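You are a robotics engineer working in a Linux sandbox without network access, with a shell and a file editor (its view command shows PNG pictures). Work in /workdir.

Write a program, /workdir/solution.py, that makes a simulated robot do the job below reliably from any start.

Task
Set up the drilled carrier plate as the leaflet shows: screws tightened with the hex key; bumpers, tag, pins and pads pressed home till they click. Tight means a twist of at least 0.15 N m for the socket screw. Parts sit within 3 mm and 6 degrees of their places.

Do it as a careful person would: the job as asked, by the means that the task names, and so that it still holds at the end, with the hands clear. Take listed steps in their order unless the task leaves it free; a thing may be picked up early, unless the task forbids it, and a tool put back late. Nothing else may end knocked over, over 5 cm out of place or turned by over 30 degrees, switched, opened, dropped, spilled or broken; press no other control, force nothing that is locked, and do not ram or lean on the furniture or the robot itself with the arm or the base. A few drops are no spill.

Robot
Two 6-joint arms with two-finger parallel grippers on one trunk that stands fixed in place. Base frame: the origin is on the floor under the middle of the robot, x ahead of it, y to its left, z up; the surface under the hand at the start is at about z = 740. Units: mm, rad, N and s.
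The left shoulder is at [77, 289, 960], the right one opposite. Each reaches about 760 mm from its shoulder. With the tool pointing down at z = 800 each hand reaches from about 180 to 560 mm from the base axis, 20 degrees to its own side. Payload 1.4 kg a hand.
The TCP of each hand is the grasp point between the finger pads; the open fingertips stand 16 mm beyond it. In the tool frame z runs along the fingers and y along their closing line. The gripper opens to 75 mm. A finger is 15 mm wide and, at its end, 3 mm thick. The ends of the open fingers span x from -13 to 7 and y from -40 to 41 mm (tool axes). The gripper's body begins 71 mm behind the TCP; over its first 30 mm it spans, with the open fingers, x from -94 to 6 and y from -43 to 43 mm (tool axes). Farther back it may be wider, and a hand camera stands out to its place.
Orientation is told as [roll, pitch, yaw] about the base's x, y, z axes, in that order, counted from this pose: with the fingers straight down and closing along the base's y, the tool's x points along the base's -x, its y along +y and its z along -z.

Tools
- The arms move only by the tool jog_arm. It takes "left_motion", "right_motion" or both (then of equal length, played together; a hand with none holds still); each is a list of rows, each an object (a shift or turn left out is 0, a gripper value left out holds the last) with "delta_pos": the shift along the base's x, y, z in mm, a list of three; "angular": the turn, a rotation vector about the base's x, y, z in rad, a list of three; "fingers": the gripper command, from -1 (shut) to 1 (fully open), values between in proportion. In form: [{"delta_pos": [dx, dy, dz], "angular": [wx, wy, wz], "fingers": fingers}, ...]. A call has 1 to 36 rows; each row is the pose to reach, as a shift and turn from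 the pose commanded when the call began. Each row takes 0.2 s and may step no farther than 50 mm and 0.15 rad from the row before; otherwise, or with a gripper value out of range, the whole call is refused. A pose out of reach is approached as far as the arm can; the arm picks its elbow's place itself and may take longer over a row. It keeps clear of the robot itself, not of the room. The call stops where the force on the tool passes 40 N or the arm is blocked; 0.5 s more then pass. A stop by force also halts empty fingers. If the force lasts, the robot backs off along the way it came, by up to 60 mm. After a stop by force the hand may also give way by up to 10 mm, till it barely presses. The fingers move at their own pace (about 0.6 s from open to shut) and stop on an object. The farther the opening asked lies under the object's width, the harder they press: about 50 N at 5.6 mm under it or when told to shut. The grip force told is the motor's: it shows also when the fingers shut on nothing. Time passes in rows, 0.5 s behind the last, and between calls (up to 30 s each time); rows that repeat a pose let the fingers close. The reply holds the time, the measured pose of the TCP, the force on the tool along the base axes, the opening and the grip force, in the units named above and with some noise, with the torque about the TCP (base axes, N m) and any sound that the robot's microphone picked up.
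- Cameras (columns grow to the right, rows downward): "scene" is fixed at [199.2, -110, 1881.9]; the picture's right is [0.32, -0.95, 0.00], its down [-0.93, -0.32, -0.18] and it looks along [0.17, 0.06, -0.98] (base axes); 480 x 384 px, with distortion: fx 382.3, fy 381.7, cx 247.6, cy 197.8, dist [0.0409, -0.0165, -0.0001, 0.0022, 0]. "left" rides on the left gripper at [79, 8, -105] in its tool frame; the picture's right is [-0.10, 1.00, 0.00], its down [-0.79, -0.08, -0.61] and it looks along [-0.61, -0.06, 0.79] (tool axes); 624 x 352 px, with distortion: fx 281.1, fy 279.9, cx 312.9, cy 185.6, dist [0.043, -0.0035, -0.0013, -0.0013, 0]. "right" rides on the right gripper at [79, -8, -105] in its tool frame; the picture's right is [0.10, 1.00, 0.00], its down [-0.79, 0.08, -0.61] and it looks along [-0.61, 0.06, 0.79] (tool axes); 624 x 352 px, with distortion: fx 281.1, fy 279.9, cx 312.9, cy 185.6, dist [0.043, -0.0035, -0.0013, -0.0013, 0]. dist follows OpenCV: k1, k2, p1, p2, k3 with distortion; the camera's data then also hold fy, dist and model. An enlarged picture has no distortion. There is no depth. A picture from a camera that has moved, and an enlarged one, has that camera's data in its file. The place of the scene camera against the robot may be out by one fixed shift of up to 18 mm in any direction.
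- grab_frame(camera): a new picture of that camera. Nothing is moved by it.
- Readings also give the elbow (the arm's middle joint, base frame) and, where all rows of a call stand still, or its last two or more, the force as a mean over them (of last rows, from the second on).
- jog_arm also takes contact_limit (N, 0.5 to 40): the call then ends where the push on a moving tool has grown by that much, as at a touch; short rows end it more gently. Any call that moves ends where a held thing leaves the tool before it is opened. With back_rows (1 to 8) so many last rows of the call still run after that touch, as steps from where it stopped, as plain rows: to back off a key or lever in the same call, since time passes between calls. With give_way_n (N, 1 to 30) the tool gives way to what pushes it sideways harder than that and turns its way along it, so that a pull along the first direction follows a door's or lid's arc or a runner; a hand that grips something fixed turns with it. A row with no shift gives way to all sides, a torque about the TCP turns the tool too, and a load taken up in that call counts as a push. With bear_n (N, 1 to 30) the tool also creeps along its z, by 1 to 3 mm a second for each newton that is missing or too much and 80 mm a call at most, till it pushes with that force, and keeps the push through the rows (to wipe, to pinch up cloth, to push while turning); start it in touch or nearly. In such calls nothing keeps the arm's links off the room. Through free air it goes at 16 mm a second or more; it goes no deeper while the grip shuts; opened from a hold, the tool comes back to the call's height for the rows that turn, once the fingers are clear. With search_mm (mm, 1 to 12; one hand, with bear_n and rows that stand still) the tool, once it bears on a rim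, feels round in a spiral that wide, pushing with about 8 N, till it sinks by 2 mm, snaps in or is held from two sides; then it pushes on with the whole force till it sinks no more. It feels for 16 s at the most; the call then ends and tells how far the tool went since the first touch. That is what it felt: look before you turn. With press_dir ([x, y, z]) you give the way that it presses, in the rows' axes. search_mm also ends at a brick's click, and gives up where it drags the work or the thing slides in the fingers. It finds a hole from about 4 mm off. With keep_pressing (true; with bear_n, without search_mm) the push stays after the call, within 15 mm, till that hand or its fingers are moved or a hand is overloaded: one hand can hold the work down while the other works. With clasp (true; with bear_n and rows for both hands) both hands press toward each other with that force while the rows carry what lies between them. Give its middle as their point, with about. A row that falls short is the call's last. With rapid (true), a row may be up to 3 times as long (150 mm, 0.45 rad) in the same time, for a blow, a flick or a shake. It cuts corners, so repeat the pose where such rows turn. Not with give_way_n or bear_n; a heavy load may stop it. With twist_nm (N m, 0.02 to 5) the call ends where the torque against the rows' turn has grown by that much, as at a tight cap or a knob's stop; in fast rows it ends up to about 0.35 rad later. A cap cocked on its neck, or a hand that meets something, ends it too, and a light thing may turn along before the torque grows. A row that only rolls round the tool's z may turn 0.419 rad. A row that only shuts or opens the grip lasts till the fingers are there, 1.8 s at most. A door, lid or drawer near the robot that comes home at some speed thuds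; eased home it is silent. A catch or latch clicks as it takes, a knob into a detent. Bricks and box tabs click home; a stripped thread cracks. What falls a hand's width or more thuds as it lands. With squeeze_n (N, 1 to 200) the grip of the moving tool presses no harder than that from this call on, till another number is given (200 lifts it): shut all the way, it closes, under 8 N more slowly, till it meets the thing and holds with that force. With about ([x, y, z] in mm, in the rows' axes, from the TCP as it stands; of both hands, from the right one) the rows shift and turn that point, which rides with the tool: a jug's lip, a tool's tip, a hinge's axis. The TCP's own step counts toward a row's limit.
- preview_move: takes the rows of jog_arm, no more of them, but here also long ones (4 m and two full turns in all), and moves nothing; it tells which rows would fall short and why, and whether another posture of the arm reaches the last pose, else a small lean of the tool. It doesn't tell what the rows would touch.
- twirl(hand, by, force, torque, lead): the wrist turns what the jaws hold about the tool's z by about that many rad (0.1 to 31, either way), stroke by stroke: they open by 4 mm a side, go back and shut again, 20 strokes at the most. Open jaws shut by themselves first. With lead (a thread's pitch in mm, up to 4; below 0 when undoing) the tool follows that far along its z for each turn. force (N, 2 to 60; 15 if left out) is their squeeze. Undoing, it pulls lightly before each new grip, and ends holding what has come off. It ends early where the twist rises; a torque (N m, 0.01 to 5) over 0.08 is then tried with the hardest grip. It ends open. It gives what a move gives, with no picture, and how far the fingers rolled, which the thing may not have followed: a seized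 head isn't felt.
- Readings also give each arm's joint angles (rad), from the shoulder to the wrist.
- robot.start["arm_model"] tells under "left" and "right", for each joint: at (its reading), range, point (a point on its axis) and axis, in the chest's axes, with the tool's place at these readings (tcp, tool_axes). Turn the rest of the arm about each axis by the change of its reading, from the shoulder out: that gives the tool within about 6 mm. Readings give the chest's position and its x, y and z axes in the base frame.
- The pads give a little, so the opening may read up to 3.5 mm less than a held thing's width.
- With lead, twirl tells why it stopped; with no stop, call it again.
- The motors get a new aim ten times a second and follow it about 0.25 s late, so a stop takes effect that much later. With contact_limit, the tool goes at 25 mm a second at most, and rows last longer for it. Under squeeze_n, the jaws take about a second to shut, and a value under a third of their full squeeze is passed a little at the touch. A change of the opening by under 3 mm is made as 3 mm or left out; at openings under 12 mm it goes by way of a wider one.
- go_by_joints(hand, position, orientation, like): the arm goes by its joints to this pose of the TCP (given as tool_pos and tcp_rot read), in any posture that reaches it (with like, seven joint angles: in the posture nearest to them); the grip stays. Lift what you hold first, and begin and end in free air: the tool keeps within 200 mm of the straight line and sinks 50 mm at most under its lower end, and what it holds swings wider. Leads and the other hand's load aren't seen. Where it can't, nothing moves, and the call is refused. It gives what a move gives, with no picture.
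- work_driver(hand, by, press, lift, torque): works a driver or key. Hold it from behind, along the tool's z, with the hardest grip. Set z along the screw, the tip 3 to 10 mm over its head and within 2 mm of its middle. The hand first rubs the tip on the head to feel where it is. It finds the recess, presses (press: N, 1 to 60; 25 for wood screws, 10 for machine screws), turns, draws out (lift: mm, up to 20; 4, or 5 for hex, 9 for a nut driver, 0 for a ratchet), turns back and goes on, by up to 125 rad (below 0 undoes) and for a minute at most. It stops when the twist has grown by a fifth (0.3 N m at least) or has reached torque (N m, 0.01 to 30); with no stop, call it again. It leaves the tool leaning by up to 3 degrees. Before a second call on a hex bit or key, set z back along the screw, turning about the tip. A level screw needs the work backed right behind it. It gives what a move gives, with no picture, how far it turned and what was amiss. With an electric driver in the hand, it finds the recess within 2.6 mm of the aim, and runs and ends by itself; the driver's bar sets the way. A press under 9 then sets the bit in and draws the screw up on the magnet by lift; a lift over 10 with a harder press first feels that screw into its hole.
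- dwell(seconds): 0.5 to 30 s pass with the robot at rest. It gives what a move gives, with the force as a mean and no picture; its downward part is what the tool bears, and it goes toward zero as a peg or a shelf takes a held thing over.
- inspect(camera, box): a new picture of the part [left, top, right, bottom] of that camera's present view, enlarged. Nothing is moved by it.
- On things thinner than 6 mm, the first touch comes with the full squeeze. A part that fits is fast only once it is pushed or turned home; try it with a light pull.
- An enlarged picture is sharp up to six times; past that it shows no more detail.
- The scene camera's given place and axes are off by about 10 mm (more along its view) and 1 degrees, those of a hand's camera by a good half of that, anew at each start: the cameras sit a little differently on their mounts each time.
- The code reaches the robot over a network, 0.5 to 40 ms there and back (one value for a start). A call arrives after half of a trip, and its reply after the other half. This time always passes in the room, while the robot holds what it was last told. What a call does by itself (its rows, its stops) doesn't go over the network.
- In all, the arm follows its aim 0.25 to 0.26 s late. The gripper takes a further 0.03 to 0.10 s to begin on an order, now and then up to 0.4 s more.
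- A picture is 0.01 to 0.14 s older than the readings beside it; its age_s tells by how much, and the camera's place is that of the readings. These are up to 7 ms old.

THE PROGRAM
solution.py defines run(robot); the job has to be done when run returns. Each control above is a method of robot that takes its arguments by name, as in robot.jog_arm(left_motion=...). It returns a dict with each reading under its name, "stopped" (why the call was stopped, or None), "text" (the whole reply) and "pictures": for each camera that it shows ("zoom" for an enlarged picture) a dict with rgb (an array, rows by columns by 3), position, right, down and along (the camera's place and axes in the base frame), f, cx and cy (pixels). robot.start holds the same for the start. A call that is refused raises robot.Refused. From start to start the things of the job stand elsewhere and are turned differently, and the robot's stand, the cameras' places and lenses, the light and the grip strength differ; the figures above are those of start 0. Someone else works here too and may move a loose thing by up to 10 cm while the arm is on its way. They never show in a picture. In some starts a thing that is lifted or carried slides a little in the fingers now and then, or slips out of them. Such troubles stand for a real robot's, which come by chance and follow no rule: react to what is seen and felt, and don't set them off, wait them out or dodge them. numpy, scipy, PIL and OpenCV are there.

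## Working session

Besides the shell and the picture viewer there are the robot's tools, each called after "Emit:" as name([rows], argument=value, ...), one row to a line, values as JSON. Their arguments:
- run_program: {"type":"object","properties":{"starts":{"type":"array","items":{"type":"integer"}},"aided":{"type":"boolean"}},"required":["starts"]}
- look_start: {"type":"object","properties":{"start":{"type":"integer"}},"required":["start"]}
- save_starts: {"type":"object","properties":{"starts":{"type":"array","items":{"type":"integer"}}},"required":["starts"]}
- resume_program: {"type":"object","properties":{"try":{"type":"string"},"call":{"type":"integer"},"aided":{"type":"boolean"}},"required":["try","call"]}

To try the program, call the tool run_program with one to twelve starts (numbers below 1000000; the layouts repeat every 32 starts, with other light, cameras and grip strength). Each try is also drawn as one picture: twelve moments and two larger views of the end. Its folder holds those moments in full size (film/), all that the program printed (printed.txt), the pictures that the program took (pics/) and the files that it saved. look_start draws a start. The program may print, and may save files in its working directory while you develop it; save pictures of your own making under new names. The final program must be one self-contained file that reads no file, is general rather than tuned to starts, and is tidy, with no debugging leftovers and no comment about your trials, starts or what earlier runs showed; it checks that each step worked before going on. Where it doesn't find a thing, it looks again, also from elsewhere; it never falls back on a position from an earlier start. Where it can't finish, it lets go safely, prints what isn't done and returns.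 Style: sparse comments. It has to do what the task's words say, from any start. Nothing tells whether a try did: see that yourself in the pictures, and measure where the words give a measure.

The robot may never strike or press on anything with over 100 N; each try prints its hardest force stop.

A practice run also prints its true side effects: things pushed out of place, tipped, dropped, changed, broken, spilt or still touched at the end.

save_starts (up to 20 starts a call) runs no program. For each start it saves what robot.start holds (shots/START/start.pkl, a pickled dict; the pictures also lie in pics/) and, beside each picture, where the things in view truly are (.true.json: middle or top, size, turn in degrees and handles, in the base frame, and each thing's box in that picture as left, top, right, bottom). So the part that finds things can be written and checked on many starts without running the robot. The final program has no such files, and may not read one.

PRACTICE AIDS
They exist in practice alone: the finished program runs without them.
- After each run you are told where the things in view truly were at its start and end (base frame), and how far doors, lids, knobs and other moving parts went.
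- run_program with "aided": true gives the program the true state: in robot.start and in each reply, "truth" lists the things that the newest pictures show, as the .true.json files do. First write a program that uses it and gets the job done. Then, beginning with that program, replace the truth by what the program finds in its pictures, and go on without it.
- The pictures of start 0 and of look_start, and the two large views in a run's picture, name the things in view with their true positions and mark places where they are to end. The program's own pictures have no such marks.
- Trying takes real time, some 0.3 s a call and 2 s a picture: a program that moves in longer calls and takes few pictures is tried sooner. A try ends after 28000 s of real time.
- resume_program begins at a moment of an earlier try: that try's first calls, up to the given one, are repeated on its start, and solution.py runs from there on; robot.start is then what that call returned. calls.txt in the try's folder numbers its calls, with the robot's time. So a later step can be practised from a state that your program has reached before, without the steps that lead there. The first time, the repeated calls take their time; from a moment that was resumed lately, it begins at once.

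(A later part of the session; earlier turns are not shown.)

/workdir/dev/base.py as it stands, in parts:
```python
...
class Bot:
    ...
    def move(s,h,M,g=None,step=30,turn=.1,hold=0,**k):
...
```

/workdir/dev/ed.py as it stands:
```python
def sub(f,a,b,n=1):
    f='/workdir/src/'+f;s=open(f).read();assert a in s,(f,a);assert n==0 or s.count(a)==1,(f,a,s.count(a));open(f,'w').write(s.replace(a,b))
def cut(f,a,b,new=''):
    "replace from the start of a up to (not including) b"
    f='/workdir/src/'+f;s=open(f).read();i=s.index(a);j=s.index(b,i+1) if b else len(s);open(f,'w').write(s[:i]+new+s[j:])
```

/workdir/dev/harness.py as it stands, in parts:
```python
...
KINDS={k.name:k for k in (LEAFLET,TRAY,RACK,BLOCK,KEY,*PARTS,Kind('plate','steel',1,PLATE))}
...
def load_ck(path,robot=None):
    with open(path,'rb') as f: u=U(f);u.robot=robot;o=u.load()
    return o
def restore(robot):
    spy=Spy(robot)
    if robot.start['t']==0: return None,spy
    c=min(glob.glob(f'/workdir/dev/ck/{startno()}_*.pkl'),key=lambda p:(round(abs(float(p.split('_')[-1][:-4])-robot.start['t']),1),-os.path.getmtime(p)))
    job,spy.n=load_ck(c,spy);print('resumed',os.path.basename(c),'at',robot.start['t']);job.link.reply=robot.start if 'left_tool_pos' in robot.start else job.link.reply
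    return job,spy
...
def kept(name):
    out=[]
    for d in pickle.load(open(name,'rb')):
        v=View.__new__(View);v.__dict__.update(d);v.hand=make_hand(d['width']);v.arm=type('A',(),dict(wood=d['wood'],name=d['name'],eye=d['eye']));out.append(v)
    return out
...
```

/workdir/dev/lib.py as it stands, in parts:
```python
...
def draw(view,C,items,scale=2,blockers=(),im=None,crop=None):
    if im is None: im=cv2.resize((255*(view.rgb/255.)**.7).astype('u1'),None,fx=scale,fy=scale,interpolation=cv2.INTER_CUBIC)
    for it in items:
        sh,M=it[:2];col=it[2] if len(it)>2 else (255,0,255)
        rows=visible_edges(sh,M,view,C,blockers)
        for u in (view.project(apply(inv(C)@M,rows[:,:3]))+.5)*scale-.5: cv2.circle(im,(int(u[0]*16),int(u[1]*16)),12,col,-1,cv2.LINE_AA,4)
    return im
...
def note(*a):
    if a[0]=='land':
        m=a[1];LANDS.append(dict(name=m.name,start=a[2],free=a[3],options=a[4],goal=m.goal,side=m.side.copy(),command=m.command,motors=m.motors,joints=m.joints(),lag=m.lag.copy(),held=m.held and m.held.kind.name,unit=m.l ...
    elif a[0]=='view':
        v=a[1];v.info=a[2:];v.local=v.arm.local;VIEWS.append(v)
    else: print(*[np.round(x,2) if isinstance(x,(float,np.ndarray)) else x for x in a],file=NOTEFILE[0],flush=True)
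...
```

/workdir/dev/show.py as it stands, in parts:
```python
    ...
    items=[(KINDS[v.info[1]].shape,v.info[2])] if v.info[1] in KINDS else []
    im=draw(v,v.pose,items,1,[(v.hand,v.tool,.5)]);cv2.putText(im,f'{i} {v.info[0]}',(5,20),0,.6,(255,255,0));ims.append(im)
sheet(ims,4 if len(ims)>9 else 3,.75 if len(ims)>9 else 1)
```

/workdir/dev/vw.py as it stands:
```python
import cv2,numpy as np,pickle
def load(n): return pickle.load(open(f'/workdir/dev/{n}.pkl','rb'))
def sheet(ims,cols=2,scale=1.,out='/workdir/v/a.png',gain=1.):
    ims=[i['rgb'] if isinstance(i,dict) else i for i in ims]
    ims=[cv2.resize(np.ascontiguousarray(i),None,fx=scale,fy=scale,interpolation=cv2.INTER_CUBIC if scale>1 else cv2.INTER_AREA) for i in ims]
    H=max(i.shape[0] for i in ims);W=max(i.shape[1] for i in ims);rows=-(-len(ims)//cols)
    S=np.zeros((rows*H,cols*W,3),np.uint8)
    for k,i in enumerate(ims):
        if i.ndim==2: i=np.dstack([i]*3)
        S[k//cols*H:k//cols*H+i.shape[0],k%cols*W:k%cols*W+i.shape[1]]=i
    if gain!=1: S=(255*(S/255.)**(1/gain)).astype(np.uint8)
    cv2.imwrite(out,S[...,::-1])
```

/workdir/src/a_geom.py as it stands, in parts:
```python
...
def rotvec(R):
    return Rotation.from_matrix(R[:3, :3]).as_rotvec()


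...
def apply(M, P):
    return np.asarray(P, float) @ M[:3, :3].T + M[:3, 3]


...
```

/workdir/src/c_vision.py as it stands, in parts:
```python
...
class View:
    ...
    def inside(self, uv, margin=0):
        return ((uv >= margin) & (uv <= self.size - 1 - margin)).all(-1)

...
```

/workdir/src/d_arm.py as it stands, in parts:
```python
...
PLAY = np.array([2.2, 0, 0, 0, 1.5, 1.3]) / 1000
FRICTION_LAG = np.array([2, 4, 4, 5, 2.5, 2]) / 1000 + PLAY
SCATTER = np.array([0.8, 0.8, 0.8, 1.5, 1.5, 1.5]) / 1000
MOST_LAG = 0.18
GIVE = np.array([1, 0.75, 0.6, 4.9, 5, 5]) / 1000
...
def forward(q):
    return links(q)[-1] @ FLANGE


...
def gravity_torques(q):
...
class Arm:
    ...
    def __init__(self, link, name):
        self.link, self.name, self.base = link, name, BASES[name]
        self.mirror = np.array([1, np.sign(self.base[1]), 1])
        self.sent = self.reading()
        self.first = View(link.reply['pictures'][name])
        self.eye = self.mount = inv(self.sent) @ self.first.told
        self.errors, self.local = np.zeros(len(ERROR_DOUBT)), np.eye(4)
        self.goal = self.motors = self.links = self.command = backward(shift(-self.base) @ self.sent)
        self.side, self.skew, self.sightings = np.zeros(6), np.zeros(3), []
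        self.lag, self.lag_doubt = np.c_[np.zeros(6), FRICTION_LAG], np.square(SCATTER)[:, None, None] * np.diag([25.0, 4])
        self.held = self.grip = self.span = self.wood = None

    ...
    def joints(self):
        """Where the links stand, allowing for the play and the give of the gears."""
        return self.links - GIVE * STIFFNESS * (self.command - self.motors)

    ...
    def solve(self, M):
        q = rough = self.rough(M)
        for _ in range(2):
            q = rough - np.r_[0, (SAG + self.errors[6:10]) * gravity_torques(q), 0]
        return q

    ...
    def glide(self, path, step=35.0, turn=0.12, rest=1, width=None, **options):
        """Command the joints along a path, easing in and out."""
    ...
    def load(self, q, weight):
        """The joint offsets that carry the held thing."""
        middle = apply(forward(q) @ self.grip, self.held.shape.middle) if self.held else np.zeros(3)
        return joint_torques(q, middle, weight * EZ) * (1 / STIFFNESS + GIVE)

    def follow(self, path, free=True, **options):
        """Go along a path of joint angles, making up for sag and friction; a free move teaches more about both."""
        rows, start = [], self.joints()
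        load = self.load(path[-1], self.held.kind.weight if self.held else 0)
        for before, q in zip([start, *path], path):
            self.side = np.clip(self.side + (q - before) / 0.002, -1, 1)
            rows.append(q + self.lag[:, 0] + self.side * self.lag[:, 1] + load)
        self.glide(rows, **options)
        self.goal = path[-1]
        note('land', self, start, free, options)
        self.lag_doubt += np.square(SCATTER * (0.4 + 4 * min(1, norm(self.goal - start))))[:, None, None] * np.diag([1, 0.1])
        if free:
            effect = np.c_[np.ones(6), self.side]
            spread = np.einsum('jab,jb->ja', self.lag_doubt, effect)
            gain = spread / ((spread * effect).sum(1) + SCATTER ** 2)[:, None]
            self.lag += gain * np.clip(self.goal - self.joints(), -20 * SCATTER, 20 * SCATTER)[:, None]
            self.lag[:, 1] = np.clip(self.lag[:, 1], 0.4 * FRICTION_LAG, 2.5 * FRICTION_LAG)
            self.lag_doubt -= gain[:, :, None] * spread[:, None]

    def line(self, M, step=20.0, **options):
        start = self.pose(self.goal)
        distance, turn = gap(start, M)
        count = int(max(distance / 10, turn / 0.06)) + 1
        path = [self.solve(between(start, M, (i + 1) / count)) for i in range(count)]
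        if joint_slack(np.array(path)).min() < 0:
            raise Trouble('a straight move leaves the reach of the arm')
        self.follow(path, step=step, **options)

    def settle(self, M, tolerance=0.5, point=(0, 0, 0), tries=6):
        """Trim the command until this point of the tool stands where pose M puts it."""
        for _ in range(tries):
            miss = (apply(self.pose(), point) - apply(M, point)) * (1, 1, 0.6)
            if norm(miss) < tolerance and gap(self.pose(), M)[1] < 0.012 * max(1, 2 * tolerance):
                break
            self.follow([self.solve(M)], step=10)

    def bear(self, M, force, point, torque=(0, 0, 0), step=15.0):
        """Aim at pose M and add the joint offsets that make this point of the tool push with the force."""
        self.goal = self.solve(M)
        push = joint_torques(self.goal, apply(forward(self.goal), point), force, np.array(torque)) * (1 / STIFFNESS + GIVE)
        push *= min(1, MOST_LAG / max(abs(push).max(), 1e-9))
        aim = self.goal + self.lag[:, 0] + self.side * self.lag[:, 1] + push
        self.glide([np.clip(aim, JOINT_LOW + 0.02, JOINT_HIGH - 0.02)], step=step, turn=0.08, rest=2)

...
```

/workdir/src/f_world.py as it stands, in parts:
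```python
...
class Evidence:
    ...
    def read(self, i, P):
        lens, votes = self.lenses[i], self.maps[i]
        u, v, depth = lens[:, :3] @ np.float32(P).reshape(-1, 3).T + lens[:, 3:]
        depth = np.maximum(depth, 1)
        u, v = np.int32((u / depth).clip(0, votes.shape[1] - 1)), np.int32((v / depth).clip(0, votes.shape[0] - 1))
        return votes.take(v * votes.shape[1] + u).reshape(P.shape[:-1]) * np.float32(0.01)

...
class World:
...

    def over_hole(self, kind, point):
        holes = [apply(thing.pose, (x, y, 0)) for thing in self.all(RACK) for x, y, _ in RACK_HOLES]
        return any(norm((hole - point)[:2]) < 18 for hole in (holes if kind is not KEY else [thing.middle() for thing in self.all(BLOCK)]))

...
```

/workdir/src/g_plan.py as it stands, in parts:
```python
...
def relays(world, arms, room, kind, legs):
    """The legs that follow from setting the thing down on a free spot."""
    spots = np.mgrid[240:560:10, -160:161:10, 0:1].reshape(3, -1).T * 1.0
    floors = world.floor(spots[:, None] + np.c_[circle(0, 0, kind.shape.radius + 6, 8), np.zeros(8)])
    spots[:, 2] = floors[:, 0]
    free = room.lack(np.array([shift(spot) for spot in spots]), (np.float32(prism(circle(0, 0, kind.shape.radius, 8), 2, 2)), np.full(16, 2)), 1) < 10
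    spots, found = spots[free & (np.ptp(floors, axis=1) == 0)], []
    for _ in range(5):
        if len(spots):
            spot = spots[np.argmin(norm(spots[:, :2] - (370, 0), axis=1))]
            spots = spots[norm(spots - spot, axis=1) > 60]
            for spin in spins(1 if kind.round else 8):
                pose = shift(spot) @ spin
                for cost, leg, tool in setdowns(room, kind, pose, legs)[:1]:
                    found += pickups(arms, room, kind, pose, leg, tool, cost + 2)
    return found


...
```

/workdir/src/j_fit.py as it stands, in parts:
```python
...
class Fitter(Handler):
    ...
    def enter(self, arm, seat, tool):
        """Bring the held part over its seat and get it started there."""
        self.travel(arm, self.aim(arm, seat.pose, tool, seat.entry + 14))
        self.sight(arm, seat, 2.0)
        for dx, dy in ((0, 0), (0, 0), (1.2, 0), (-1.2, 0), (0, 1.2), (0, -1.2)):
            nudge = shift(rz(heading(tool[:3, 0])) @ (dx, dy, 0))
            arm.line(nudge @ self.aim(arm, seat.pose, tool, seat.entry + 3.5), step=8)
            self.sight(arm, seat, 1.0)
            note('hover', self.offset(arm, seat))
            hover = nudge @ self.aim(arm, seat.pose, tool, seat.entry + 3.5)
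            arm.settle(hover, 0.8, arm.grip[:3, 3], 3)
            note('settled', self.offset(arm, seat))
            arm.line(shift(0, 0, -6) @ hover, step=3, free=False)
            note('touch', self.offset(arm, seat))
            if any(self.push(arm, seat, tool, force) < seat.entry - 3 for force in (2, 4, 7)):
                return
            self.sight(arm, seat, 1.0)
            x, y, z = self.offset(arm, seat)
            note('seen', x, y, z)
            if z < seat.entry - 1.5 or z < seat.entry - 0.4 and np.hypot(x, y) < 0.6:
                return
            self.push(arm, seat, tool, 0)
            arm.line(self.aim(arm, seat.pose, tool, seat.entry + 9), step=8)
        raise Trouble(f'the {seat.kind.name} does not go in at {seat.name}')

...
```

```bash
cd /workdir/dev; export OMP_NUM_THREADS=1 OPENBLAS_NUM_THREADS=1
python3 - <<'E'
from ed import *
sub('g_plan.py',"    spots, found = spots[free & (np.ptp(floors, axis=1) == 0)], []","    spots, found = spots[free & (np.ptp(floors, axis=1) == 0) & (world.inside(spots) > kind.shape.radius + 15)], []")
sub('f_world.py',"    def over_hole(self","""    def inside(self, P):
        \"\"\"How far the points lie inside the bench's edge.\"\"\"
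        P, corners = apply(inv(self.bench.pose), P)[..., :2], self.bench.kind.corners[:, :2]
        return np.minimum(P - corners.min(0), corners.max(0) - P).min(-1)

    def over_hole(self""")
E
grep -v "jog_arm\|inspect\|grab_frame" ../runs/022_start0/log.txt | grep -v "^held\|^plate\|^examine" | cut -c1-120
cat > t54.py <<'E'
from lib import *
np.set_printoptions(precision=1)
for L in pickle.load(open(sys.argv[1],'rb'))[int(sys.argv[2]):int(sys.argv[3])]:
    d=(forward(L['joints'])-forward(L['goal']))[:3,3]
    print(L['name'][0],(L['held'] or '-')[:5].ljust(5),int(L['free']),'mv %4.0f'%(norm(L['goal']-L['start'])*1000),'err',1000*(L['goal']-L['joints']),'mm %.1f'%norm(d),'side',L['side'].round().astype(int),'sag',1000*L['lag'][:,0],'fr',1000*L['lag'][:,1])
E
python3 t54.py lands0.pkl 128 175
```

```text
3 dwell 6.9 w1.8 c1 {'seconds': 0.5} 
38 dwell 49.8 w1.9 c3 {'seconds': 0.5} 
===== right end guide [('right', False, 50, 30)] lean 30.0 1.86 t 209.1
miss [ 2.46 -2.07 -0.24  0.13  0.65 -0.25]
closed 49.4 50 50.4 [ 0.1  -0.77 -0.31  0.25  0.04 -0.02]
hover [-0.25 -0.41 13.56]
settled [-0.25 -0.41 13.56]
touch [-0.35  0.23  9.3 ]
push 2 [0.67 0.07 4.32] [-0.24 -0.44] F [0.8 0.5 0.6] 49.4
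push 3 [ 0.69  0.33 -0.37] [-0.34 -0.33] F [ 0.3 -0.4  3.2] 49.4
pressed 3  [ 0.26 -0.16 -0.11]
push 0 [ 0.39 -0.11 -0.31] [-0.38 -0.31] F [-0.6 -0.5  1.2] 49.4
===== right screw [('left', False, 7.8, 7), ('right', True, 13, 39)] lean 0.0 6.15 t 240.7
miss [ 0.09 -0.19  0.81  0.06 -0.12  0.05]
closed 4.9 7.8 50.1 [ 0.07 -0.48  0.52 -0.1  -0.08 -0.03]
offered 0.64 60 [-1.63  2.28  0.25] apart 34.99
offered 0.67 59 [-0.18 -0.11  0.39] apart 11.85
miss [-1.48  0.36 -1.14 -0.05 -0.04 -0.12]
closed 12.2 13 50.0 [-0.42  0.12 -0.01 -0.03 -0.2   0.04]
hover [ 1.18  1.35 21.66]
settled [-0.41 -0.14 21.85]
touch [-1.1  -0.57 13.99]
push 2 [-0.91 -1.76  5.96] [0.68 0.45] F [-0.7  0.1  0.4] 12.2
push 3 [-0.18 -1.2   0.97] [0.54 0.33] F [2.4 2.2 5. ] 12.2
pressed 3  [-1.7   0.14  0.67]
push 0 [-2.39  0.36  0.4 ] [0.89 0.07] F [-2.3  0.1  1.7] 12.2
===== left end guide [('right', False, 50, 0), ('left', False, 50, 0)] lean 0.0 3.02 t 311.1
miss [-4.3  -0.81 -3.96  0.22 -0.41  0.04]
closed 49.4 50 49.8 [ 1.56  0.51  2.08 -0.1   0.24 -0.03]
miss [-0.04  0.17 -0.97 -0.06  0.12 -0.12]
closed 49.4 50 50.4 [ 0.88  0.62  1.09 -0.03  0.09 -0.06]
hover [ 0.22 -1.52 14.89]
settled [ 0.29 -0.58 14.58]
touch [-0.04 -1.2  11.08]
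push 2 [0.22 0.24 6.24] [-0.41  0.01] F [-0.1  0.9  1.7] 49.4
push 3 [0.32 0.28 0.72] [-0.4  -0.02] F [0.3 1.7 1.6] 49.4
pressed 3  [0.36 0.19 0.55]
push 0 [0.28 0.08 0.42] [-0.23 -0.1 ] F [0.3 0.8 2.7] 49.4
===== left screw [('left', False, 7.8, 8), ('right', True, 13, 43)] lean 38.0 9.08 t 370.8
miss [-0.7   0.88 -0.6  -0.18 -0.11 -0.01]
closed 4.9 7.8 49.8 [ 0.05 -0.32  0.05  0.12  0.02 -0.01]
offered 0.73 81 [-1.99 -0.79 -1.56] apart 30.05
offered 0.64 74 [ 0.67  0.11 -0.13] apart 10.25
miss [-0.5  -0.56 -0.68  0.28  0.06 -0.23]
closed 11.4 13 50.0 [ 0.28  0.32  0.29 -0.1   0.04  0.07]
hover [-1.51  1.33 20.3 ]
settled [-0.18 -0.06 20.84]
touch [ 1.2   0.94 14.09]
push 2 [1.06 0.61 8.05] [-0.11 -0.1 ] F [-0.1 -0.3  0.5] 11.4
push 3 [1.3  0.32 5.11] [-0.13 -0.08] F [0.2 1.  0.9] 11.4
push 6 [ 1.01  1.31 -2.5 ] [ 0.07 -0.18] F [0.2 1.5 3.8] 11.4
pressed 6  [ 0.64  1.11 -1.52]
push 0 [ 0.45  0.66 -2.54] [ 0.06 -0.16] F [ 0.1  0.8 -1.1] 11.4
===== thick thick pin [('left', False, 24, 0), ('right', True, 24, 51)] lean 15.0 4.5 t 429.5
miss [-0.56  0.19  0.64 -0.08  0.09  0.07]
closed 23.2 24 50.2 [-0.01  0.05  0.    0.   -0.    0.  ]
offered 0.46 183 [-1.8   1.16  0.13] apart 9.79
offered 0.47 180 [-0.21  0.13 -0.32] apart 7.64
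miss [ 0.58  0.4  -0.02 -0.27 -0.04 -0.31]
closed 23.2 24 49.6 [-0.31 -0.1   0.25  0.03  0.01 -0.1 ]
hover [-0.88  0.3  17.34]
settled [ 0.16  0.36 17.82]
touch [ 1.53  0.26 13.79]
push 2 [-0.32  0.59 11.09] [ 0.21 -0.39] F [-2.  -1.3  0.6] 23.2
push 8 [ 0.56 -0.76  5.37] [-0.09 -0.06] F [-2.5  0.2  6.3] 23.2
push 12 [ 0.97 -0.4   4.17] [-0.17 -0.16] F [ 1.   1.  12.5] 23.2
push 16 [ 1.65 -1.15  0.46] [-0.12  0.2 ] F [ 0.2  1.  15.5] 23.2
pressed 16 heard: snap [ 1.65 -1.15  0.46]
push 0 [ 0.4  -0.    0.81] [ 0.12 -0.18] F [0.8 0.4 0.3] 23.2
l -     1 mv   68 err [ 1.6  1.6  3.5  5.5  3.6 -4.8] mm 3.2 side [ 0  1  1 -1 -1  1] sag [-1.9  1.9 -6.8 -2.1 -2.9  1.6] fr [4.4 6.4 3.4 5.3 5.1 7.6]
l -     1 mv   80 err [ 2.4  2.7 -0.7 -1.8  3.9  2.6] mm 1.6 side [ 1  1  1 -1  1 -1] sag [-0.7  2.7 -5.   0.6 -1.1 -0.8] fr [3.4 6.6 5.  4.7 3.5 5.5]
l -     1 mv    6 err [ 2.5 -7.1  0.5 -0.6  1.3 -1. ] mm 2.8 side [ 1  1  1 -1  1  0] sag [ 0.1  4.  -5.3 -0.2  0.7  0.3] fr [4.2 6.8 4.9 4.9 4.4 4.9]
l -     1 mv    8 err [ 2.3 -1.2 -1.5  4.2 -1.6 -1.2] mm 0.8 side [ 1 -1  1 -1  1  0] sag [ 0.7  1.3 -5.1 -0.5  1.1 -0.1] fr [4.8 6.4 4.9 4.9 4.6 4.7]
l thick 1 mv   88 err [ -4.2  -3.7  12.2 -15.5  -2.7  -0.4] mm 2.4 side [ 1 -1 -1  1  0 -1] sag [ 1.3  0.8 -5.5  1.   0.6 -0.6] fr [5.1 7.  4.7 4.7 4.4 4.7]
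l thick 1 mv 3513 err [  0.3   5.6 -14.6   7.7  -3.6  -3.3] mm 2.8 side [-1  1 -1 -1  1  1] sag [-0.4 -0.8 -0.1 -6.7 -0.9 -0.7] fr [4.7 7.7 1.6 2.  4.7 4.8]
r -     1 mv 1953 err [-3.  -2.4 -6.2  4.8 -1.   1.4] mm 2.8 side [ 1  1  1 -1  1 -1] sag [-2.9  2.3  3.4 -7.   2.6  1.2] fr [5.2 7.1 2.5 6.2 4.9 5.6]
r -     1 mv  178 err [ 3.9 -3.1  6.5  0.5 -6.2 -4.5] mm 2.5 side [ 1  1  1 -1 -1 -1] sag [-5.1  0.5 -2.  -3.4  1.7  2.3] fr [4.6 6.6 2.  5.3 4.8 5.4]
r -     1 mv  100 err [ 1.2 -2.7  2.  -5.9  1.7 -1.3] mm 1.3 side [ 1  1  1 -1 -1 -1] sag [-2.8 -1.3  2.2 -3.  -1.6 -0.4] fr [5.  6.3 2.4 5.2 7.4 5.8]
r -     1 mv    7 err [ 1.  -5.5  6.9 -5.4  2.1 -1.8] mm 1.5 side [ 1  0  1 -1  0 -1] sag [-2.2 -2.8  3.2 -6.1 -0.8 -1.1] fr [5.1 6.2 2.5 5.6 7.1 5.9]
r -     1 mv   11 err [ 0.7  1.2  0.1  4.4 -2.9  0.7] mm 1.3 side [ 1 -1  1 -1  1 -1] sag [-1.7 -6.4  6.  -8.2  0.3 -1.8] fr [5.1 9.3 2.8 5.9 7.5 6. ]
r -     1 mv    5 err [-0.8  1.8  1.1 -8.   0.3  0.8] mm 1.2 side [ 1  0  1  1 -1 -1] sag [-1.5 -6.   6.  -6.7 -0.8 -1.6] fr [5.1 8.8 2.8 5.7 6.6 5.9]
r -     1 mv    8 err [-0.9  3.9 -5.4 10.2  0.4  1.7] mm 0.7 side [ 1  1  1 -1  0  0] sag [ -1.8  -5.3   6.4 -10.5  -0.7  -0.9] fr [5.1 8.7 2.8 2.1 6.6 6.4]
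l -     1 mv  282 err [ 3.  -4.5 10.7  4.   5.1 -1.6] mm 3.3 side [ 1 -1 -1  1 -1 -1] sag [ -0.2   4.  -12.7  -0.1  -4.1  -3.6] fr [4.7 8.3 3.  2.  4.4 4.4]
l -     1 mv 2099 err [-3.7 -0.2  6.9 -6.   6.7  5.2] mm 1.6 side [ 1 -1  1  1  1 -1] sag [ 1.6  1.2 -5.1  2.2 -1.2 -4.5] fr [5.7 9.9 2.2 3.4 2.6 5. ]
r thick 1 mv 1234 err [  3.7   1.9 -10.1   8.3   0.7  -1. ] mm 2.6 side [ 1  1  1 -1 -1 -1] sag [-2.6 -4.   4.6 -7.7 -0.5  0.4] fr [5.7 9.4 2.6 2.  6.6 7.4]
r thick 1 mv   51 err [-3.9 -1.4  2.2 -3.6  4.4  6.3] mm 1.5 side [ 1  1  1 -1 -1 -1] sag [ 0.6 -2.4 -4.2 -0.5  0.  -0.4] fr [6.  9.6 1.8 2.  6.5 7.5]
r thick 1 mv   12 err [ 0.2 -2.9  4.3 -1.9 -1.8 -0.3] mm 0.4 side [-1  0  1 -1  1  1] sag [-1.4 -3.1 -3.1 -2.4  2.2  2.8] fr [5.8 9.5 1.9 2.2 6.2 7.2]
r thick 0 mv   26 err [ 1.9  1.8  3.2  0.  -2.1 -1.6] mm 2.2 side [-1  1  1 -1  0  1] sag [-1.3 -5.1 -1.3 -3.2  1.4  2.6] fr [ 5.7 10.   2.1  2.3  5.4  7. ]
r -     1 mv   69 err [ 2.5  4.3 -1.1  8.7 -2.9  2.1] mm 3.3 side [ 0 -1 -1  1 -1 -1] sag [-1.3 -5.1 -1.3 -3.2  1.4  2.6] fr [ 5.7 10.   2.1  2.3  5.4  7. ]
```

```bash
cd /workdir/dev; export OMP_NUM_THREADS=1 OPENBLAS_NUM_THREADS=1; cat > t55.py <<'E'
from lib import *
np.set_printoptions(precision=1)
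for n in (0,8):
  A=pickle.load(open(f'lands{n}.pkl','rb'))
  for name in BASES:
    Ls=[L for L in A if L['name']==name and L['free']]
    for j in range(6):
        S=[L for L in Ls if abs(L['side'][j])>.99 and abs(L['goal']-L['start'])[j]>.03 and not L['held']]
        e=np.array([(L['command']-L['motors'])[j] for L in S])*1000;s=np.array([L['side'][j] for L in S]);g=np.array([np.r_[0,gravity_torques(L['goal']),0][j] for L in S])
        out=[]
        for X in (np.c_[s*0+1,s],np.c_[s*0+1,s,g,s*abs(g)],np.c_[s*0+1,s,g,s*abs(g),[L['goal'][j] for L in S]]):
            x=np.linalg.lstsq(X,e,rcond=None)[0];out.append(f'{np.round(x,1)} sd {np.std(e-X@x):.1f}')
        print(n,name[0],j+1,len(S),'g %.1f..%.1f'%(g.min(),g.max()),' | '.join(out))
E
python3 t55.py
```

```text
0 l 1 33 g 0.0..0.0 [0.1 1.8] sd 2.3 | [0.1 1.8 0.  0. ] sd 2.3 | [0.3 1.4 0.  0.  1.3] sd 2.3
0 l 2 38 g 3.1..11.1 [-1.1  5.3] sd 3.9 | [ 1.8  6.6 -0.4 -0.1] sd 3.8 | [ 4.8  5.9 -1.  -0.1  5. ] sd 3.8
0 l 3 29 g 3.2..5.4 [1.2 3.1] sd 7.0 | [ 5.8  2.1 -1.   0.2] sd 6.9 | [ 8.4 -2.2 -1.5  1.2 -3.1] sd 6.9
0 l 4 39 g -0.4..0.8 [-0.3  6.5] sd 4.6 | [-0.6  8.2  4.3 -9.6] sd 4.0 | [ -4.3   9.8   0.3 -10.6  -7.1] sd 3.5
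0 l 5 16 g -0.2..0.2 [0.7 5.1] sd 2.3 | [  0.8   6.   -7.9 -18.1] sd 2.2 | [   0.6    5.8 -209.4  -14.4  -94.7] sd 2.1
0 l 6 28 g 0.0..0.0 [-0.3  4.8] sd 3.5 | [-0.3  4.8  0.   0. ] sd 3.5 | [-0.5  5.1  0.   0.  -1.4] sd 3.3
0 r 1 27 g 0.0..0.0 [-0.5  2.1] sd 2.3 | [-0.5  2.1  0.   0. ] sd 2.3 | [-0.1  2.6  0.   0.  -2.3] sd 2.0
0 r 2 23 g 5.8..13.2 [-0.1  8.2] sd 5.1 | [-3.4  2.4  0.3  0.6] sd 4.9 | [-0.8  2.5 -0.2  0.6  3.2] sd 4.9
0 r 3 28 g 4.5..5.7 [-2.9  7.4] sd 8.2 | [-0.4 10.5 -0.5 -0.6] sd 8.2 | [-4.  23.2  0.6 -3.5 10. ] sd 7.5
0 r 4 35 g -0.4..0.8 [0.4 5.9] sd 5.2 | [ 1.6  3.3 -0.7  7.1] sd 4.9 | [3.2 3.  2.6 7.3 4.3] sd 4.8
0 r 5 15 g -0.4..0.1 [1.  4.9] sd 2.1 | [  1.6   4.6 130.7 128.4] sd 2.0 | [  1.6   4.3  84.3 145.3 -25.6] sd 1.9
0 r 6 21 g 0.0..0.0 [1.6 5.8] sd 2.5 | [1.6 5.8 0.  0. ] sd 2.5 | [1.7 5.3 0.  0.  1. ] sd 2.4
8 l 1 22 g 0.0..0.0 [-0.2  3.2] sd 2.2 | [-0.2  3.2  0.   0. ] sd 2.2 | [-0.1  3.1  0.   0.   1. ] sd 2.2
8 l 2 19 g 5.2..12.1 [-3.2  7.1] sd 5.7 | [10.1  7.4 -1.7  0.3] sd 5.1 | [-16.5   5.4   3.5   0.7 -40.7] sd 5.0
8 l 3 16 g 4.5..5.5 [5.3 3.4] sd 10.9 | [-49.8  47.1  10.8  -8.6] sd 10.2 | [-69.  -43.1  13.9  10.6 -26.5] sd 5.9
8 l 4 16 g -0.4..0.9 [1.  2.8] sd 5.8 | [ 2.7  0.3 -5.3  6. ] sd 5.3 | [ -1.2   1.2 -25.    3.2 -17.4] sd 4.5
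8 l 5 13 g -0.2..0.1 [-0.1  6. ] sd 2.0 | [-0.8  5.  -8.3  8.3] sd 1.9 | [ -0.7   4.8 128.4  11.1  61.8] sd 1.7
8 l 6 16 g 0.0..0.0 [0.9 3.1] sd 2.8 | [0.9 3.1 0.  0. ] sd 2.8 | [1.3 2.1 0.  0.  1.7] sd 2.6
8 r 1 20 g 0.0..0.0 [0.6 1.4] sd 1.7 | [0.6 1.4 0.  0. ] sd 1.7 | [0.3 1.2 0.  0.  1.1] sd 1.6
8 r 2 17 g 6.2..12.2 [1.1 7.7] sd 5.7 | [-10.4 -10.5   1.    1.8] sd 4.2 | [ -3.9 -10.6  -0.3   1.8  10.2] sd 4.1
8 r 3 15 g 4.3..5.6 [-3.6  5.4] sd 10.4 | [ 6.7  8.6 -2.  -0.6] sd 10.4 | [ 0.1 23.6  0.3 -4.  17.9] sd 9.3
8 r 4 15 g -0.4..0.8 [1.6 2.3] sd 7.2 | [ 3.   0.4 -4.   3.8] sd 7.0 | [ 7.9 -1.6  6.6  8.3 14.2] sd 6.1
8 r 5 11 g -0.1..0.2 [-1.   5.5] sd 1.9 | [ -1.4   6.7 -69.8 -83.1] sd 1.8 | [  -1.5    6.6 -128.5  -76.3  -28.9] sd 1.8
8 r 6 12 g 0.0..0.0 [0.1 4.2] sd 3.2 | [0.1 4.2 0.  0. ] sd 3.2 | [ 0.   4.9  0.   0.  -1.9] sd 2.8
```

```bash
cd /workdir/dev; export OMP_NUM_THREADS=1 OPENBLAS_NUM_THREADS=1; cat > t56.py <<'E'
from lib import *
np.set_printoptions(precision=1)
A=pickle.load(open(f'lands0.pkl','rb'));f=np.array([2,7,5,5,5,4.5])/1000
for L in A:
    if L['name']=='right' and L['free']:
        a,b=forward(L['motors']+f*L['side']),forward(L['command'])
        print((L['held'] or '-')[:5].ljust(5),'mv %4.0f'%(norm(L['goal']-L['start'])*1000),'at',(a[:3,3]+BASES['right']).round(),'d',(a-b)[:3,3],'r',1000*rotvec(a@inv(b)),'q',1000*(L['motors']+f*L['side']-L['command']),L['side'].round().astype(int))
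E
python3 t56.py | sed -n '1,75p'
```

```text
-     mv  664 at [ 285. -454. 1013.] d [ 0.2 -0.2 -0.8] r [ 4.6  1.4 -1. ] q [-2.   4.1 -1.1  0.7  3.   1. ] [-1  1 -1  1  1 -1]
-     mv  382 at [ 318. -438.  954.] d [ 0.   0.  -0.5] r [ 3.9 -0.5 -4.1] q [-2.3  1.4  0.3 -0.4  4.1 -0.8] [ 1  1 -1  1  1 -1]
-     mv  451 at [ 352. -311.  954.] d [ 0.1  1.8 -0.4] r [ 6.3  6.1 -3.5] q [ 1.6  6.4 -5.2  5.2  7.1 -3.3] [ 1  1 -1  1  0  0]
-     mv  444 at [ 333. -187.  951.] d [ 2.  -0.4 -2.2] r [-2.6  2.2  3.5] q [-1.6 10.3 -5.4 -1.9 -2.8  4.6] [ 1  1  0 -1 -1  1]
-     mv  450 at [252. -80. 957.] d [ 1.2 -0.   0.3] r [-0.1  3.1 -2.1] q [-3.8  5.1 -8.   5.   1.7  2.3] [ 1  0 -1  1  1 -1]
-     mv  539 at [360.  13. 958.] d [-1.1  1.9 -0.4] r [ 6.7 -2.7 -1.2] q [  3.5  -6.5  12.3 -12.6   2.   -5.1] [-1  1 -1 -1  1 -1]
-     mv  409 at [ 459. -134.  953.] d [-1.   0.4 -2.6] r [ 1.   3.6 -1.1] q [ 0.7 -2.7 15.3 -9.7  2.  -2.1] [-1  1 -1  1  1  1]
-     mv  398 at [ 493. -302.  957.] d [-0.7  0.2 -1.1] r [2.8 0.1 3.3] q [-0.4 -5.1 13.1 -7.9  3.3  3.3] [-1  1 -1  1  1  1]
-     mv  399 at [ 457. -471.  957.] d [-1.6 -0.4 -0.2] r [-0.5  7.3 -3.7] q [-1.   1.6 -1.8  6.8 -3.6 -2.2] [-1  1 -1  1  0 -1]
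-     mv 1381 at [392. -20. 942.] d [0.5 0.2 1. ] r [ 2.3 -5.2  4.5] q [ 0.1 -1.9 -1.3 -1.5 -0.2  4.5] [ 1 -1  1 -1  1 -1]
-     mv  701 at [339. 119. 919.] d [-1.1 -0.6 -0.9] r [-3.1  3.6  0.4] q [ 0.6 -0.7  4.5  0.8  1.1 -0.4] [ 1  1 -1  1 -1 -1]
-     mv 1513 at [343.  -2. 903.] d [-0.1  0.6 -0.6] r [-5.2  4.1 -1.8] q [ 2.5  5.7 -7.5  8.2 -3.1 -3.3] [-1 -1  1 -1  1 -1]
-     mv  906 at [ 345. -108.  906.] d [1.2 1.3 0.2] r [ 0.2 -0.9 -2.6] q [ 3.2  3.4 -4.2 -2.6 -2.6 -5.7] [-1 -1  1 -1  1  1]
-     mv 1543 at [333. -48. 904.] d [-0.7 -0.3  0.2] r [ 2.6 -4.7 -5. ] q [ 3.3 -3.2  5.1 -4.7 -6.6 -5.8] [ 1 -1  1 -1 -1  1]
-     mv 1244 at [431. -82. 905.] d [-0.2  0.7 -0.1] r [ 0.2 -2.3  0.5] q [ 2.3 -1.2  2.6 -4.2 -1.4 -1.4] [-1  1 -1  1  1  1]
-     mv 1570 at [386.  55. 945.] d [-1.7 -0.1  0.1] r [ 0.1 -0.2 -1. ] q [ 2.6 -7.8 13.4 -5.6 -1.  -3.5] [ 1  1 -1  1 -1 -1]
-     mv 1831 at [ 284. -454. 1016.] d [ 0.6 -0.5  0.1] r [ 0.9 -1.8 -3.1] q [-1.6  2.4 -3.5  0.1  1.8 -1.5] [-1 -1  1  1  1 -1]
-     mv 1746 at [ 632. -394.  886.] d [ 1.3 -1.8  0.3] r [-3.1 -4.1 -0.6] q [-2.   5.  -9.8  0.6 -0.9  2.1] [ 1  1 -1  0  0 -1]
-     mv 1786 at [ 284. -448. 1006.] d [ 0.4 -0.3 -1. ] r [ 3.3  1.9 -3.9] q [-1.4  4.8 -0.9 -0.4  1.7 -2.5] [-1 -1  1  1 -1  1]
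-     mv 1579 at [ 644. -386.  797.] d [-2.3 -0.9  0. ] r [ 1.3  0.7 -1.6] q [ -2.4 -15.   29.2 -13.3   1.5   0.2] [ 1  1 -1  1 -1 -1]
-     mv   77 at [ 642. -383.  785.] d [-1.4 -1.   0.7] r [-0.3  1.  -5.7] q [-1.5 -7.5 11.4 -2.4 -2.3 -3.5] [ 1 -1  1 -1 -1 -1]
-     mv   68 at [ 641. -382.  753.] d [-0.7  0.4 -1.5] r [1.1 8.2 1.8] q [  0.5   8.7 -14.1  13.5   0.8   1.1] [ 0  1  1 -1  1  1]
-     mv   37 at [ 644. -384.  762.] d [-0.7  0.3 -1.3] r [-0.8  2.7  2.4] q [ 0.4  0.4  3.8 -2.1  0.1  2.3] [ 0 -1  1 -1  1  0]
-     mv   10 at [ 641. -386.  765.] d [-0.7  0.8 -0.7] r [ 0.7  2.  -1. ] q [ 1.3 -0.8  3.7 -0.5 -0.7 -2.2] [-1 -1  0  1  1 -1]
-     mv   10 at [ 645. -387.  766.] d [-0.1  0.2  0.6] r [ 3.6 -1.1  0.4] q [-0.8 -2.7  3.  -0.8  3.8 -0.8] [-1 -1  1 -1  1  0]
-     mv    7 at [ 638. -386.  760.] d [-2.8 -0.6 -1.5] r [ 0.7 10.7  3.7] q [-1.8 -1.   5.   5.9  2.1  5.2] [ 0  0  1  1 -1  1]
end g mv   55 at [ 647. -382.  787.] d [-2.7 -0.4 -5.1] r [-0.  14.1 -0.2] q [-0.8  8.5 -1.   6.3 -1.1  1.3] [ 1 -1 -1  1  0 -1]
end g mv 1890 at [450. -82. 810.] d [-2.2  0.  -1.3] r [-2.3 10.3 -4.5] q [ 1.5  1.9  1.5  3.4  0.5 -7.2] [ 1  1  1 -1  1 -1]
end g mv   43 at [451. -85. 798.] d [-2.1  0.1 -1.5] r [-4.4  8.4  1.8] q [ 2.3  3.6 -1.2  6.8 -0.9 -0.4] [ 1  1  1 -1 -1  0]
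-     mv   79 at [456. -87. 812.] d [-0.4  0.4 -1. ] r [ 0.5  6.5 -0.3] q [ 0.2  5.3 -5.2  5.2  2.8 -1.3] [-1 -1 -1  1  1 -1]
-     mv 1839 at [ 286. -452. 1010.] d [-0.3 -0.2  0.6] r [-0.5  1.3  0.3] q [-0.3  0.4 -2.7  3.1 -1.1  0.6] [-1 -1 -1  1 -1 -1]
-     mv 1895 at [ 417.  -28. 1015.] d [ 1.3  0.9 -0.5] r [ 2.1 -0.9 -1.5] q [ 0.6  3.9 -1.8 -5.3  0.8 -3.1] [ 1  1 -1 -1  1 -1]
-     mv  143 at [414. -14. 992.] d [-0.4 -0.9 -0.6] r [-1.1  4.9  0.6] q [-2.   1.5 -0.7  5.4  1.9  2.4] [ 1  1  1 -1 -1 -1]
-     mv   91 at [416.  -2. 977.] d [-0.1 -1.3 -1.1] r [-3.3  2.   1.1] q [-2.4  1.2  0.5  3.9 -0.6  4.6] [ 1  1  1 -1 -1 -1]
-     mv    6 at [416.   0. 978.] d [-0.6 -0.2 -2.1] r [-3.7  6.9  1. ] q [ 0.1  4.5 -0.7  4.6 -0.1  1.2] [ 1  1  0 -1  0 -1]
-     mv    5 at [416.  -1. 984.] d [-0.4  0.4 -2.1] r [-1.3  5.2  1.5] q [ 0.9  4.6  0.9 -0.2  1.2  0.1] [ 0  0  1 -1  1  0]
-     mv    7 at [416.  -4. 987.] d [-2.   0.8 -1.1] r [-0.1  5.6  5.2] q [2.5 1.  2.3 2.7 3.2 1.7] [-1 -1  0  1  0  1]
-     mv    6 at [420.  -6. 980.] d [-0.4 -0.8 -1.2] r [-2.4  3.   5.1] q [-1.7  3.7 -2.5  6.3  1.9  7.7] [-1  1 -1  1 -1  1]
screw mv 1507 at [453. -78. 836.] d [-0.6 -0.4 -1.4] r [-0.7 -0.4 -6.4] q [-0.5 -3.7 12.5 -9.  -0.9 -5.9] [ 1  1  1 -1 -1  0]
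screw mv   29 at [454. -75. 829.] d [ 1.   0.2 -1. ] r [ 2.7 -4.2 -2.3] q [-0.9 -0.6  4.4 -8.8  0.5 -1.4] [ 1  1 -1 -1  1  1]
screw mv   17 at [455. -78. 833.] d [ 0.9 -0.1 -2.1] r [ 2.9 -0.7 -3.6] q [-2.2  2.8  2.9 -7.7  2.3 -1.5] [ 0 -1  1 -1  0 -1]
screw mv   12 at [454. -80. 834.] d [-0.7 -0.3 -2. ] r [-0.5  1.2 -3.4] q [-0.3 -1.1 10.4 -8.   0.  -3.1] [ 0 -1  1 -1 -1 -1]
screw mv    6 at [455. -79. 830.] d [ 0.5  0.4 -0.2] r [ 1.5 -5.4  1.3] q [ 0.9 -3.9  7.  -8.6 -1.1  0.5] [ 0  1 -1 -1 -1 -1]
-     mv   63 at [458. -84. 835.] d [-0.2 -0.9 -1.6] r [-3.4  2.9  2.6] q [-0.7  3.7 -0.2  0.5 -1.7  3.4] [-1 -1 -1  1 -1  1]
-     mv  973 at [ 467. -455.  794.] d [-4.1 -0.1  1.3] r [ 1.4  4.1 -0.4] q [ -3.1 -14.8  23.8  -4.5  -0.2   2.7] [-1  1 -1  1  1  1]
-     mv   54 at [ 472. -449.  775.] d [-0.6 -0.6  0.7] r [-1.4 -1.7  0.6] q [-1.3 -5.   6.7 -3.7 -0.7  1.9] [ 1  1  1 -1  1 -1]
-     mv   72 at [ 468. -452.  752.] d [-1.4  0.7 -1. ] r [-0.2  3.8 -2.1] q [ 0.7 -1.1  7.1 -2.7 -1.5 -2.9] [-1  1  1 -1  1 -1]
-     mv   10 at [ 472. -454.  760.] d [-1.2  1.  -2.8] r [ 3.7  4.6 -4.6] q [ 0.   4.6  3.7 -2.8  1.8 -4.6] [-1 -1  1 -1  1  1]
-     mv    9 at [ 472. -457.  762.] d [-0.5  0.4 -1.6] r [ 3.4  0.9 -1.5] q [-0.7  2.2  2.9 -3.   2.9 -0.9] [-1 -1  1 -1  0  1]
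-     mv    4 at [ 470. -458.  762.] d [-1.3 -0.8 -0.9] r [-0.8  0.2 -2.5] q [-2.4 -2.8  9.4 -6.7 -0.8 -0.1] [-1 -1  1 -1 -1  1]
-     mv    9 at [ 474. -454.  762.] d [ 0.9 -0.4  2.2] r [-2.3  1.1 -2.4] q [  0.5   0.8 -10.9  10.3  -2.6  -2.9] [ 0  1 -1  1  1  0]
end g mv   57 at [ 475. -454.  784.] d [-0.5 -0.  -2. ] r [-0.4  3.5 -2.5] q [-0.1  4.7 -0.2 -1.4 -1.7 -2.4] [ 0 -1 -1  1  1  1]
end g mv 1446 at [317.   8. 777.] d [-2.8 -2.2 -3.1] r [-5.5  8.9 -1.7] q [-0.   2.8 10.9 -3.6  2.4 -1.7] [ 1  1  1 -1  1 -1]
-     mv   72 at [328.  11. 785.] d [-0.1  0.1 -1. ] r [0.5 0.4 2.1] q [ 0.2  2.3  0.4 -2.7  0.7  1.9] [-1 -1 -1  1  1  1]
-     mv 1795 at [ 283. -452. 1009.] d [-2.1 -0.5 -1.8] r [-1.6  3.9 -1.6] q [-3.2 -4.4 12.9 -6.1 -3.5  1.6] [-1 -1  0  1 -1  1]
-     mv 1983 at [ 330.  -22. 1064.] d [-1.2 -0.  -1. ] r [-3.2  4.1 -2.3] q [ 2.8 -1.2  3.3 -0.  -2.5 -5.4] [ 1 -1  1 -1  1  1]
-     mv  197 at [ 330.   -7. 1042.] d [-0.2  0.8  3. ] r [ 4.5 -2.8 -3.7] q [ 2.2 -4.  -4.6 -1.  -1.3 -7.6] [ 1  0  1 -1  1 -1]
-     mv  104 at [ 331.    3. 1016.] d [-0.6  0.2 -1.2] r [-1.9  4.6 -0.7] q [ 1.2  1.9  1.1  0.   0.4 -2.9] [ 1  1  1 -1 -1 -1]
-     mv   11 at [ 332.    4. 1028.] d [-0.1  0.8  1. ] r [ 1.4 -1.9 -1.4] q [ 2.4 -1.  -1.5 -2.1 -2.  -3.8] [ 1 -1 -1 -1 -1 -1]
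-     mv    4 at [ 331.    4. 1031.] d [0.2 0.7 2.4] r [ 4.7 -7.6 -2.4] q [ 2.2 -5.5  0.5 -6.4 -3.4 -4.2] [ 1 -1 -1  0  0 -1]
screw mv 2352 at [446. 175. 841.] d [-1.6 -2.6 -2.2] r [-9.5  5.8 -0.1] q [-0.2 -3.7 11.4  3.3 -0.8  0.7] [ 1  1  1 -1 -1 -1]
screw mv  138 at [444. 178. 833.] d [-0.2 -0.5 -1. ] r [ 0.7  3.9 -0.6] q [-1.2 -0.5  4.  -1.4  3.3 -1.5] [ 0  1 -1  1  1 -1]
screw mv   20 at [448. 175. 834.] d [ 0.1 -0.7 -1.1] r [-3.1  1.5 -3.9] q [-0.4  3.2 -3.4  4.1 -2.5 -2.6] [-1  1 -1  1 -1  0]
-     mv   85 at [450. 176. 839.] d [ 0.1  0.1 -0. ] r [-0.7 -1.1 -0.4] q [ 0.4  1.1 -1.8  0.5 -1.5  0.1] [-1 -1 -1  1  0  1]
-     mv 2161 at [ 286. -448. 1010.] d [-0.7  1.5  1.1] r [0.7 2.4 2.8] q [ 3.6 -2.6 -1.   6.  -0.8 -0.8] [-1 -1  1  1  1  1]
-     mv 1953 at [421. -33. 984.] d [-2.6  1.3 -1.5] r [-2.2 10.7  3.1] q [ 4.6  0.3  5.2  3.1  0.3 -2.8] [ 1  1  1 -1  1 -1]
-     mv  178 at [422. -12. 970.] d [-0.6  0.4 -0.7] r [0.8 3.9 2.6] q [ 0.9  3.2 -1.2  2.7  2.5  1.5] [ 1  1  1 -1 -1 -1]
-     mv  100 at [419.   2. 957.] d [-1.2  0.  -2.1] r [-3.7 10.4  1.9] q [ 0.9  4.9 -1.3  8.5  0.6  1.4] [ 1  1  1 -1 -1 -1]
-     mv    7 at [419.   3. 962.] d [-0.  -0.  -2.1] r [-5.9  6.   2.4] q [ 0.4  7.4 -7.  11.4 -2.4  5.1] [ 1  0  1 -1  0 -1]
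-     mv   11 at [418.   4. 968.] d [-0.1  0.3 -1.7] r [-0.9  6.7  1.7] q [ 0.3  6.6 -3.5  4.3  1.9  1. ] [ 1 -1  1 -1  1 -1]
-     mv    5 at [416.   3. 963.] d [-1.2  0.2 -1.3] r [-5.  12.   1.8] q [ 1.5  4.4 -4.5 13.6 -0.3  0.7] [ 1  0  1  1 -1 -1]
-     mv    8 at [419.   3. 961.] d [-0.3  0.5 -0.6] r [-0.1  0.6  0.3] q [ 1.4  0.7  1.3 -2.7 -0.3 -1.6] [ 1  1  1 -1  0  0]
thick mv 1234 at [453.   8. 832.] d [-1.5 -4.9 -9.8] r [-23.6   8.9  -0.3] q [ -2.2  10.7  13.3  -4.4 -16.6   2.1] [ 1  1  1 -1 -1 -1]
thick mv   51 at [450.  11. 824.] d [ -2.9  -4.2 -10.2] r [-29.7  11.5  -2.4] q [  1.5  12.1  10.8   0.4 -20.6  -3.9] [ 1  1  1 -1 -1 -1]
thick mv   12 at [454.   9. 829.] d [ -3.3  -3.  -11.2] r [-26.2  15.4  -0.9] q [  2.4  16.6   7.6   0.8 -16.1  -3.1] [-1  0  1 -1  1  1]
```

```bash
cd /workdir/dev; export OMP_NUM_THREADS=1 OPENBLAS_NUM_THREADS=1
python3 - <<'E'
from ed import *
cut('d_arm.py',"    def follow(self","    def line(self",'''    def follow(self, path, learn=0.3, press=0.0, **options):
        """Go along a path of joint angles, making up for load and friction; part of the miss is learnt for the next move."""
        rows, start, weight = [], self.joints(), self.held.kind.weight if self.held else 0
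        self.drift = self.drift * np.exp(-norm(path[-1] - start) / 0.5)
        for before, q in zip([start, *path], path):
            self.side = np.clip(self.side + (q - before) / 0.002, -1, 1)
            rows.append(q + self.drift + self.side * FRICTION_LAG + self.load(q, weight - press))
        self.glide(rows, **options)
        self.goal = path[-1]
        note('land', self, start, learn, options)
        self.drift = self.drift + learn * np.clip(self.goal - self.joints(), -0.04, 0.04)

''')
sub('d_arm.py',"self.follow([self.solve(M)], step=10)","self.follow([self.solve(M)], 0.4, step=10)")
sub('d_arm.py',"self.goal + self.lag[:, 0] + self.side * self.lag[:, 1] + push","self.goal + self.drift + self.side * FRICTION_LAG + push")
sub('d_arm.py',"FRICTION_LAG = np.array([2, 4, 4, 5, 2.5, 2]) / 1000 + PLAY\nSCATTER = np.array([0.8, 0.8, 0.8, 1.5, 1.5, 1.5]) / 1000\n","FRICTION_LAG = np.array([1.9, 6, 4.5, 4.5, 4.5, 4]) / 1000 + PLAY\n")
sub('d_arm.py',"""self.side, self.skew, self.sightings = np.zeros(6), np.zeros(3), []
        self.lag, self.lag_doubt = np.c_[np.zeros(6), FRICTION_LAG], np.square(SCATTER)[:, None, None] * np.diag([25.0, 4])""","self.side, self.drift, self.skew, self.sightings = np.zeros(6), np.zeros(6), np.zeros(3), []")
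sub('i_hands.py',"free=False","learn=0")
sub('j_fit.py',"free=False","learn=0")
s=open('lib.py').read();open('lib.py','w').write(s.replace("lag=m.lag.copy()","drift=m.drift.copy()"))
s=open('harness.py').read();open('harness.py','w').write(s.replace("job,spy.n=load_ck(c,spy);","job,spy.n=load_ck(c,spy);[a.__dict__.setdefault('drift',np.zeros(6)) for a in job.arms];"))
E
python3 - <<'E'
from harness import *
vs=kept('ins0b.pkl');ims=[]
sel=[i for i,v in enumerate(vs) if v.info[1]=='screw'];print([(i,vs[i].info[0]) for i in sel])
for i in [sel[k] for k in (1,2,5,7,9,11,13,-3,-1)]:
    v=vs[i];items=[(KINDS[v.info[1]].shape,v.info[2])]
    im=draw(v,v.pose,items,1,[(v.hand,v.tool,.5)]);cv2.putText(im,f'{i} {v.info[0]}',(5,20),0,.6,(255,255,0));ims.append(im)
sheet(ims,3,.85)
E
```

```text
[(10, 'examine'), (11, 'examine'), (12, 'held'), (13, 'held'), (14, 'offered'), (15, 'offered'), (16, 'meeting'), (17, 'held'), (19, 'held'), (21, 'held'), (23, 'held'), (24, 'after'), (39, 'examine'), (40, 'examine'), (41, 'held'), (42, 'held'), (43, 'offered'), (44, 'offered'), (45, 'meeting'), (46, 'held'), (48, 'held'), (50, 'held'), (52, 'held'), (53, 'after')]
```

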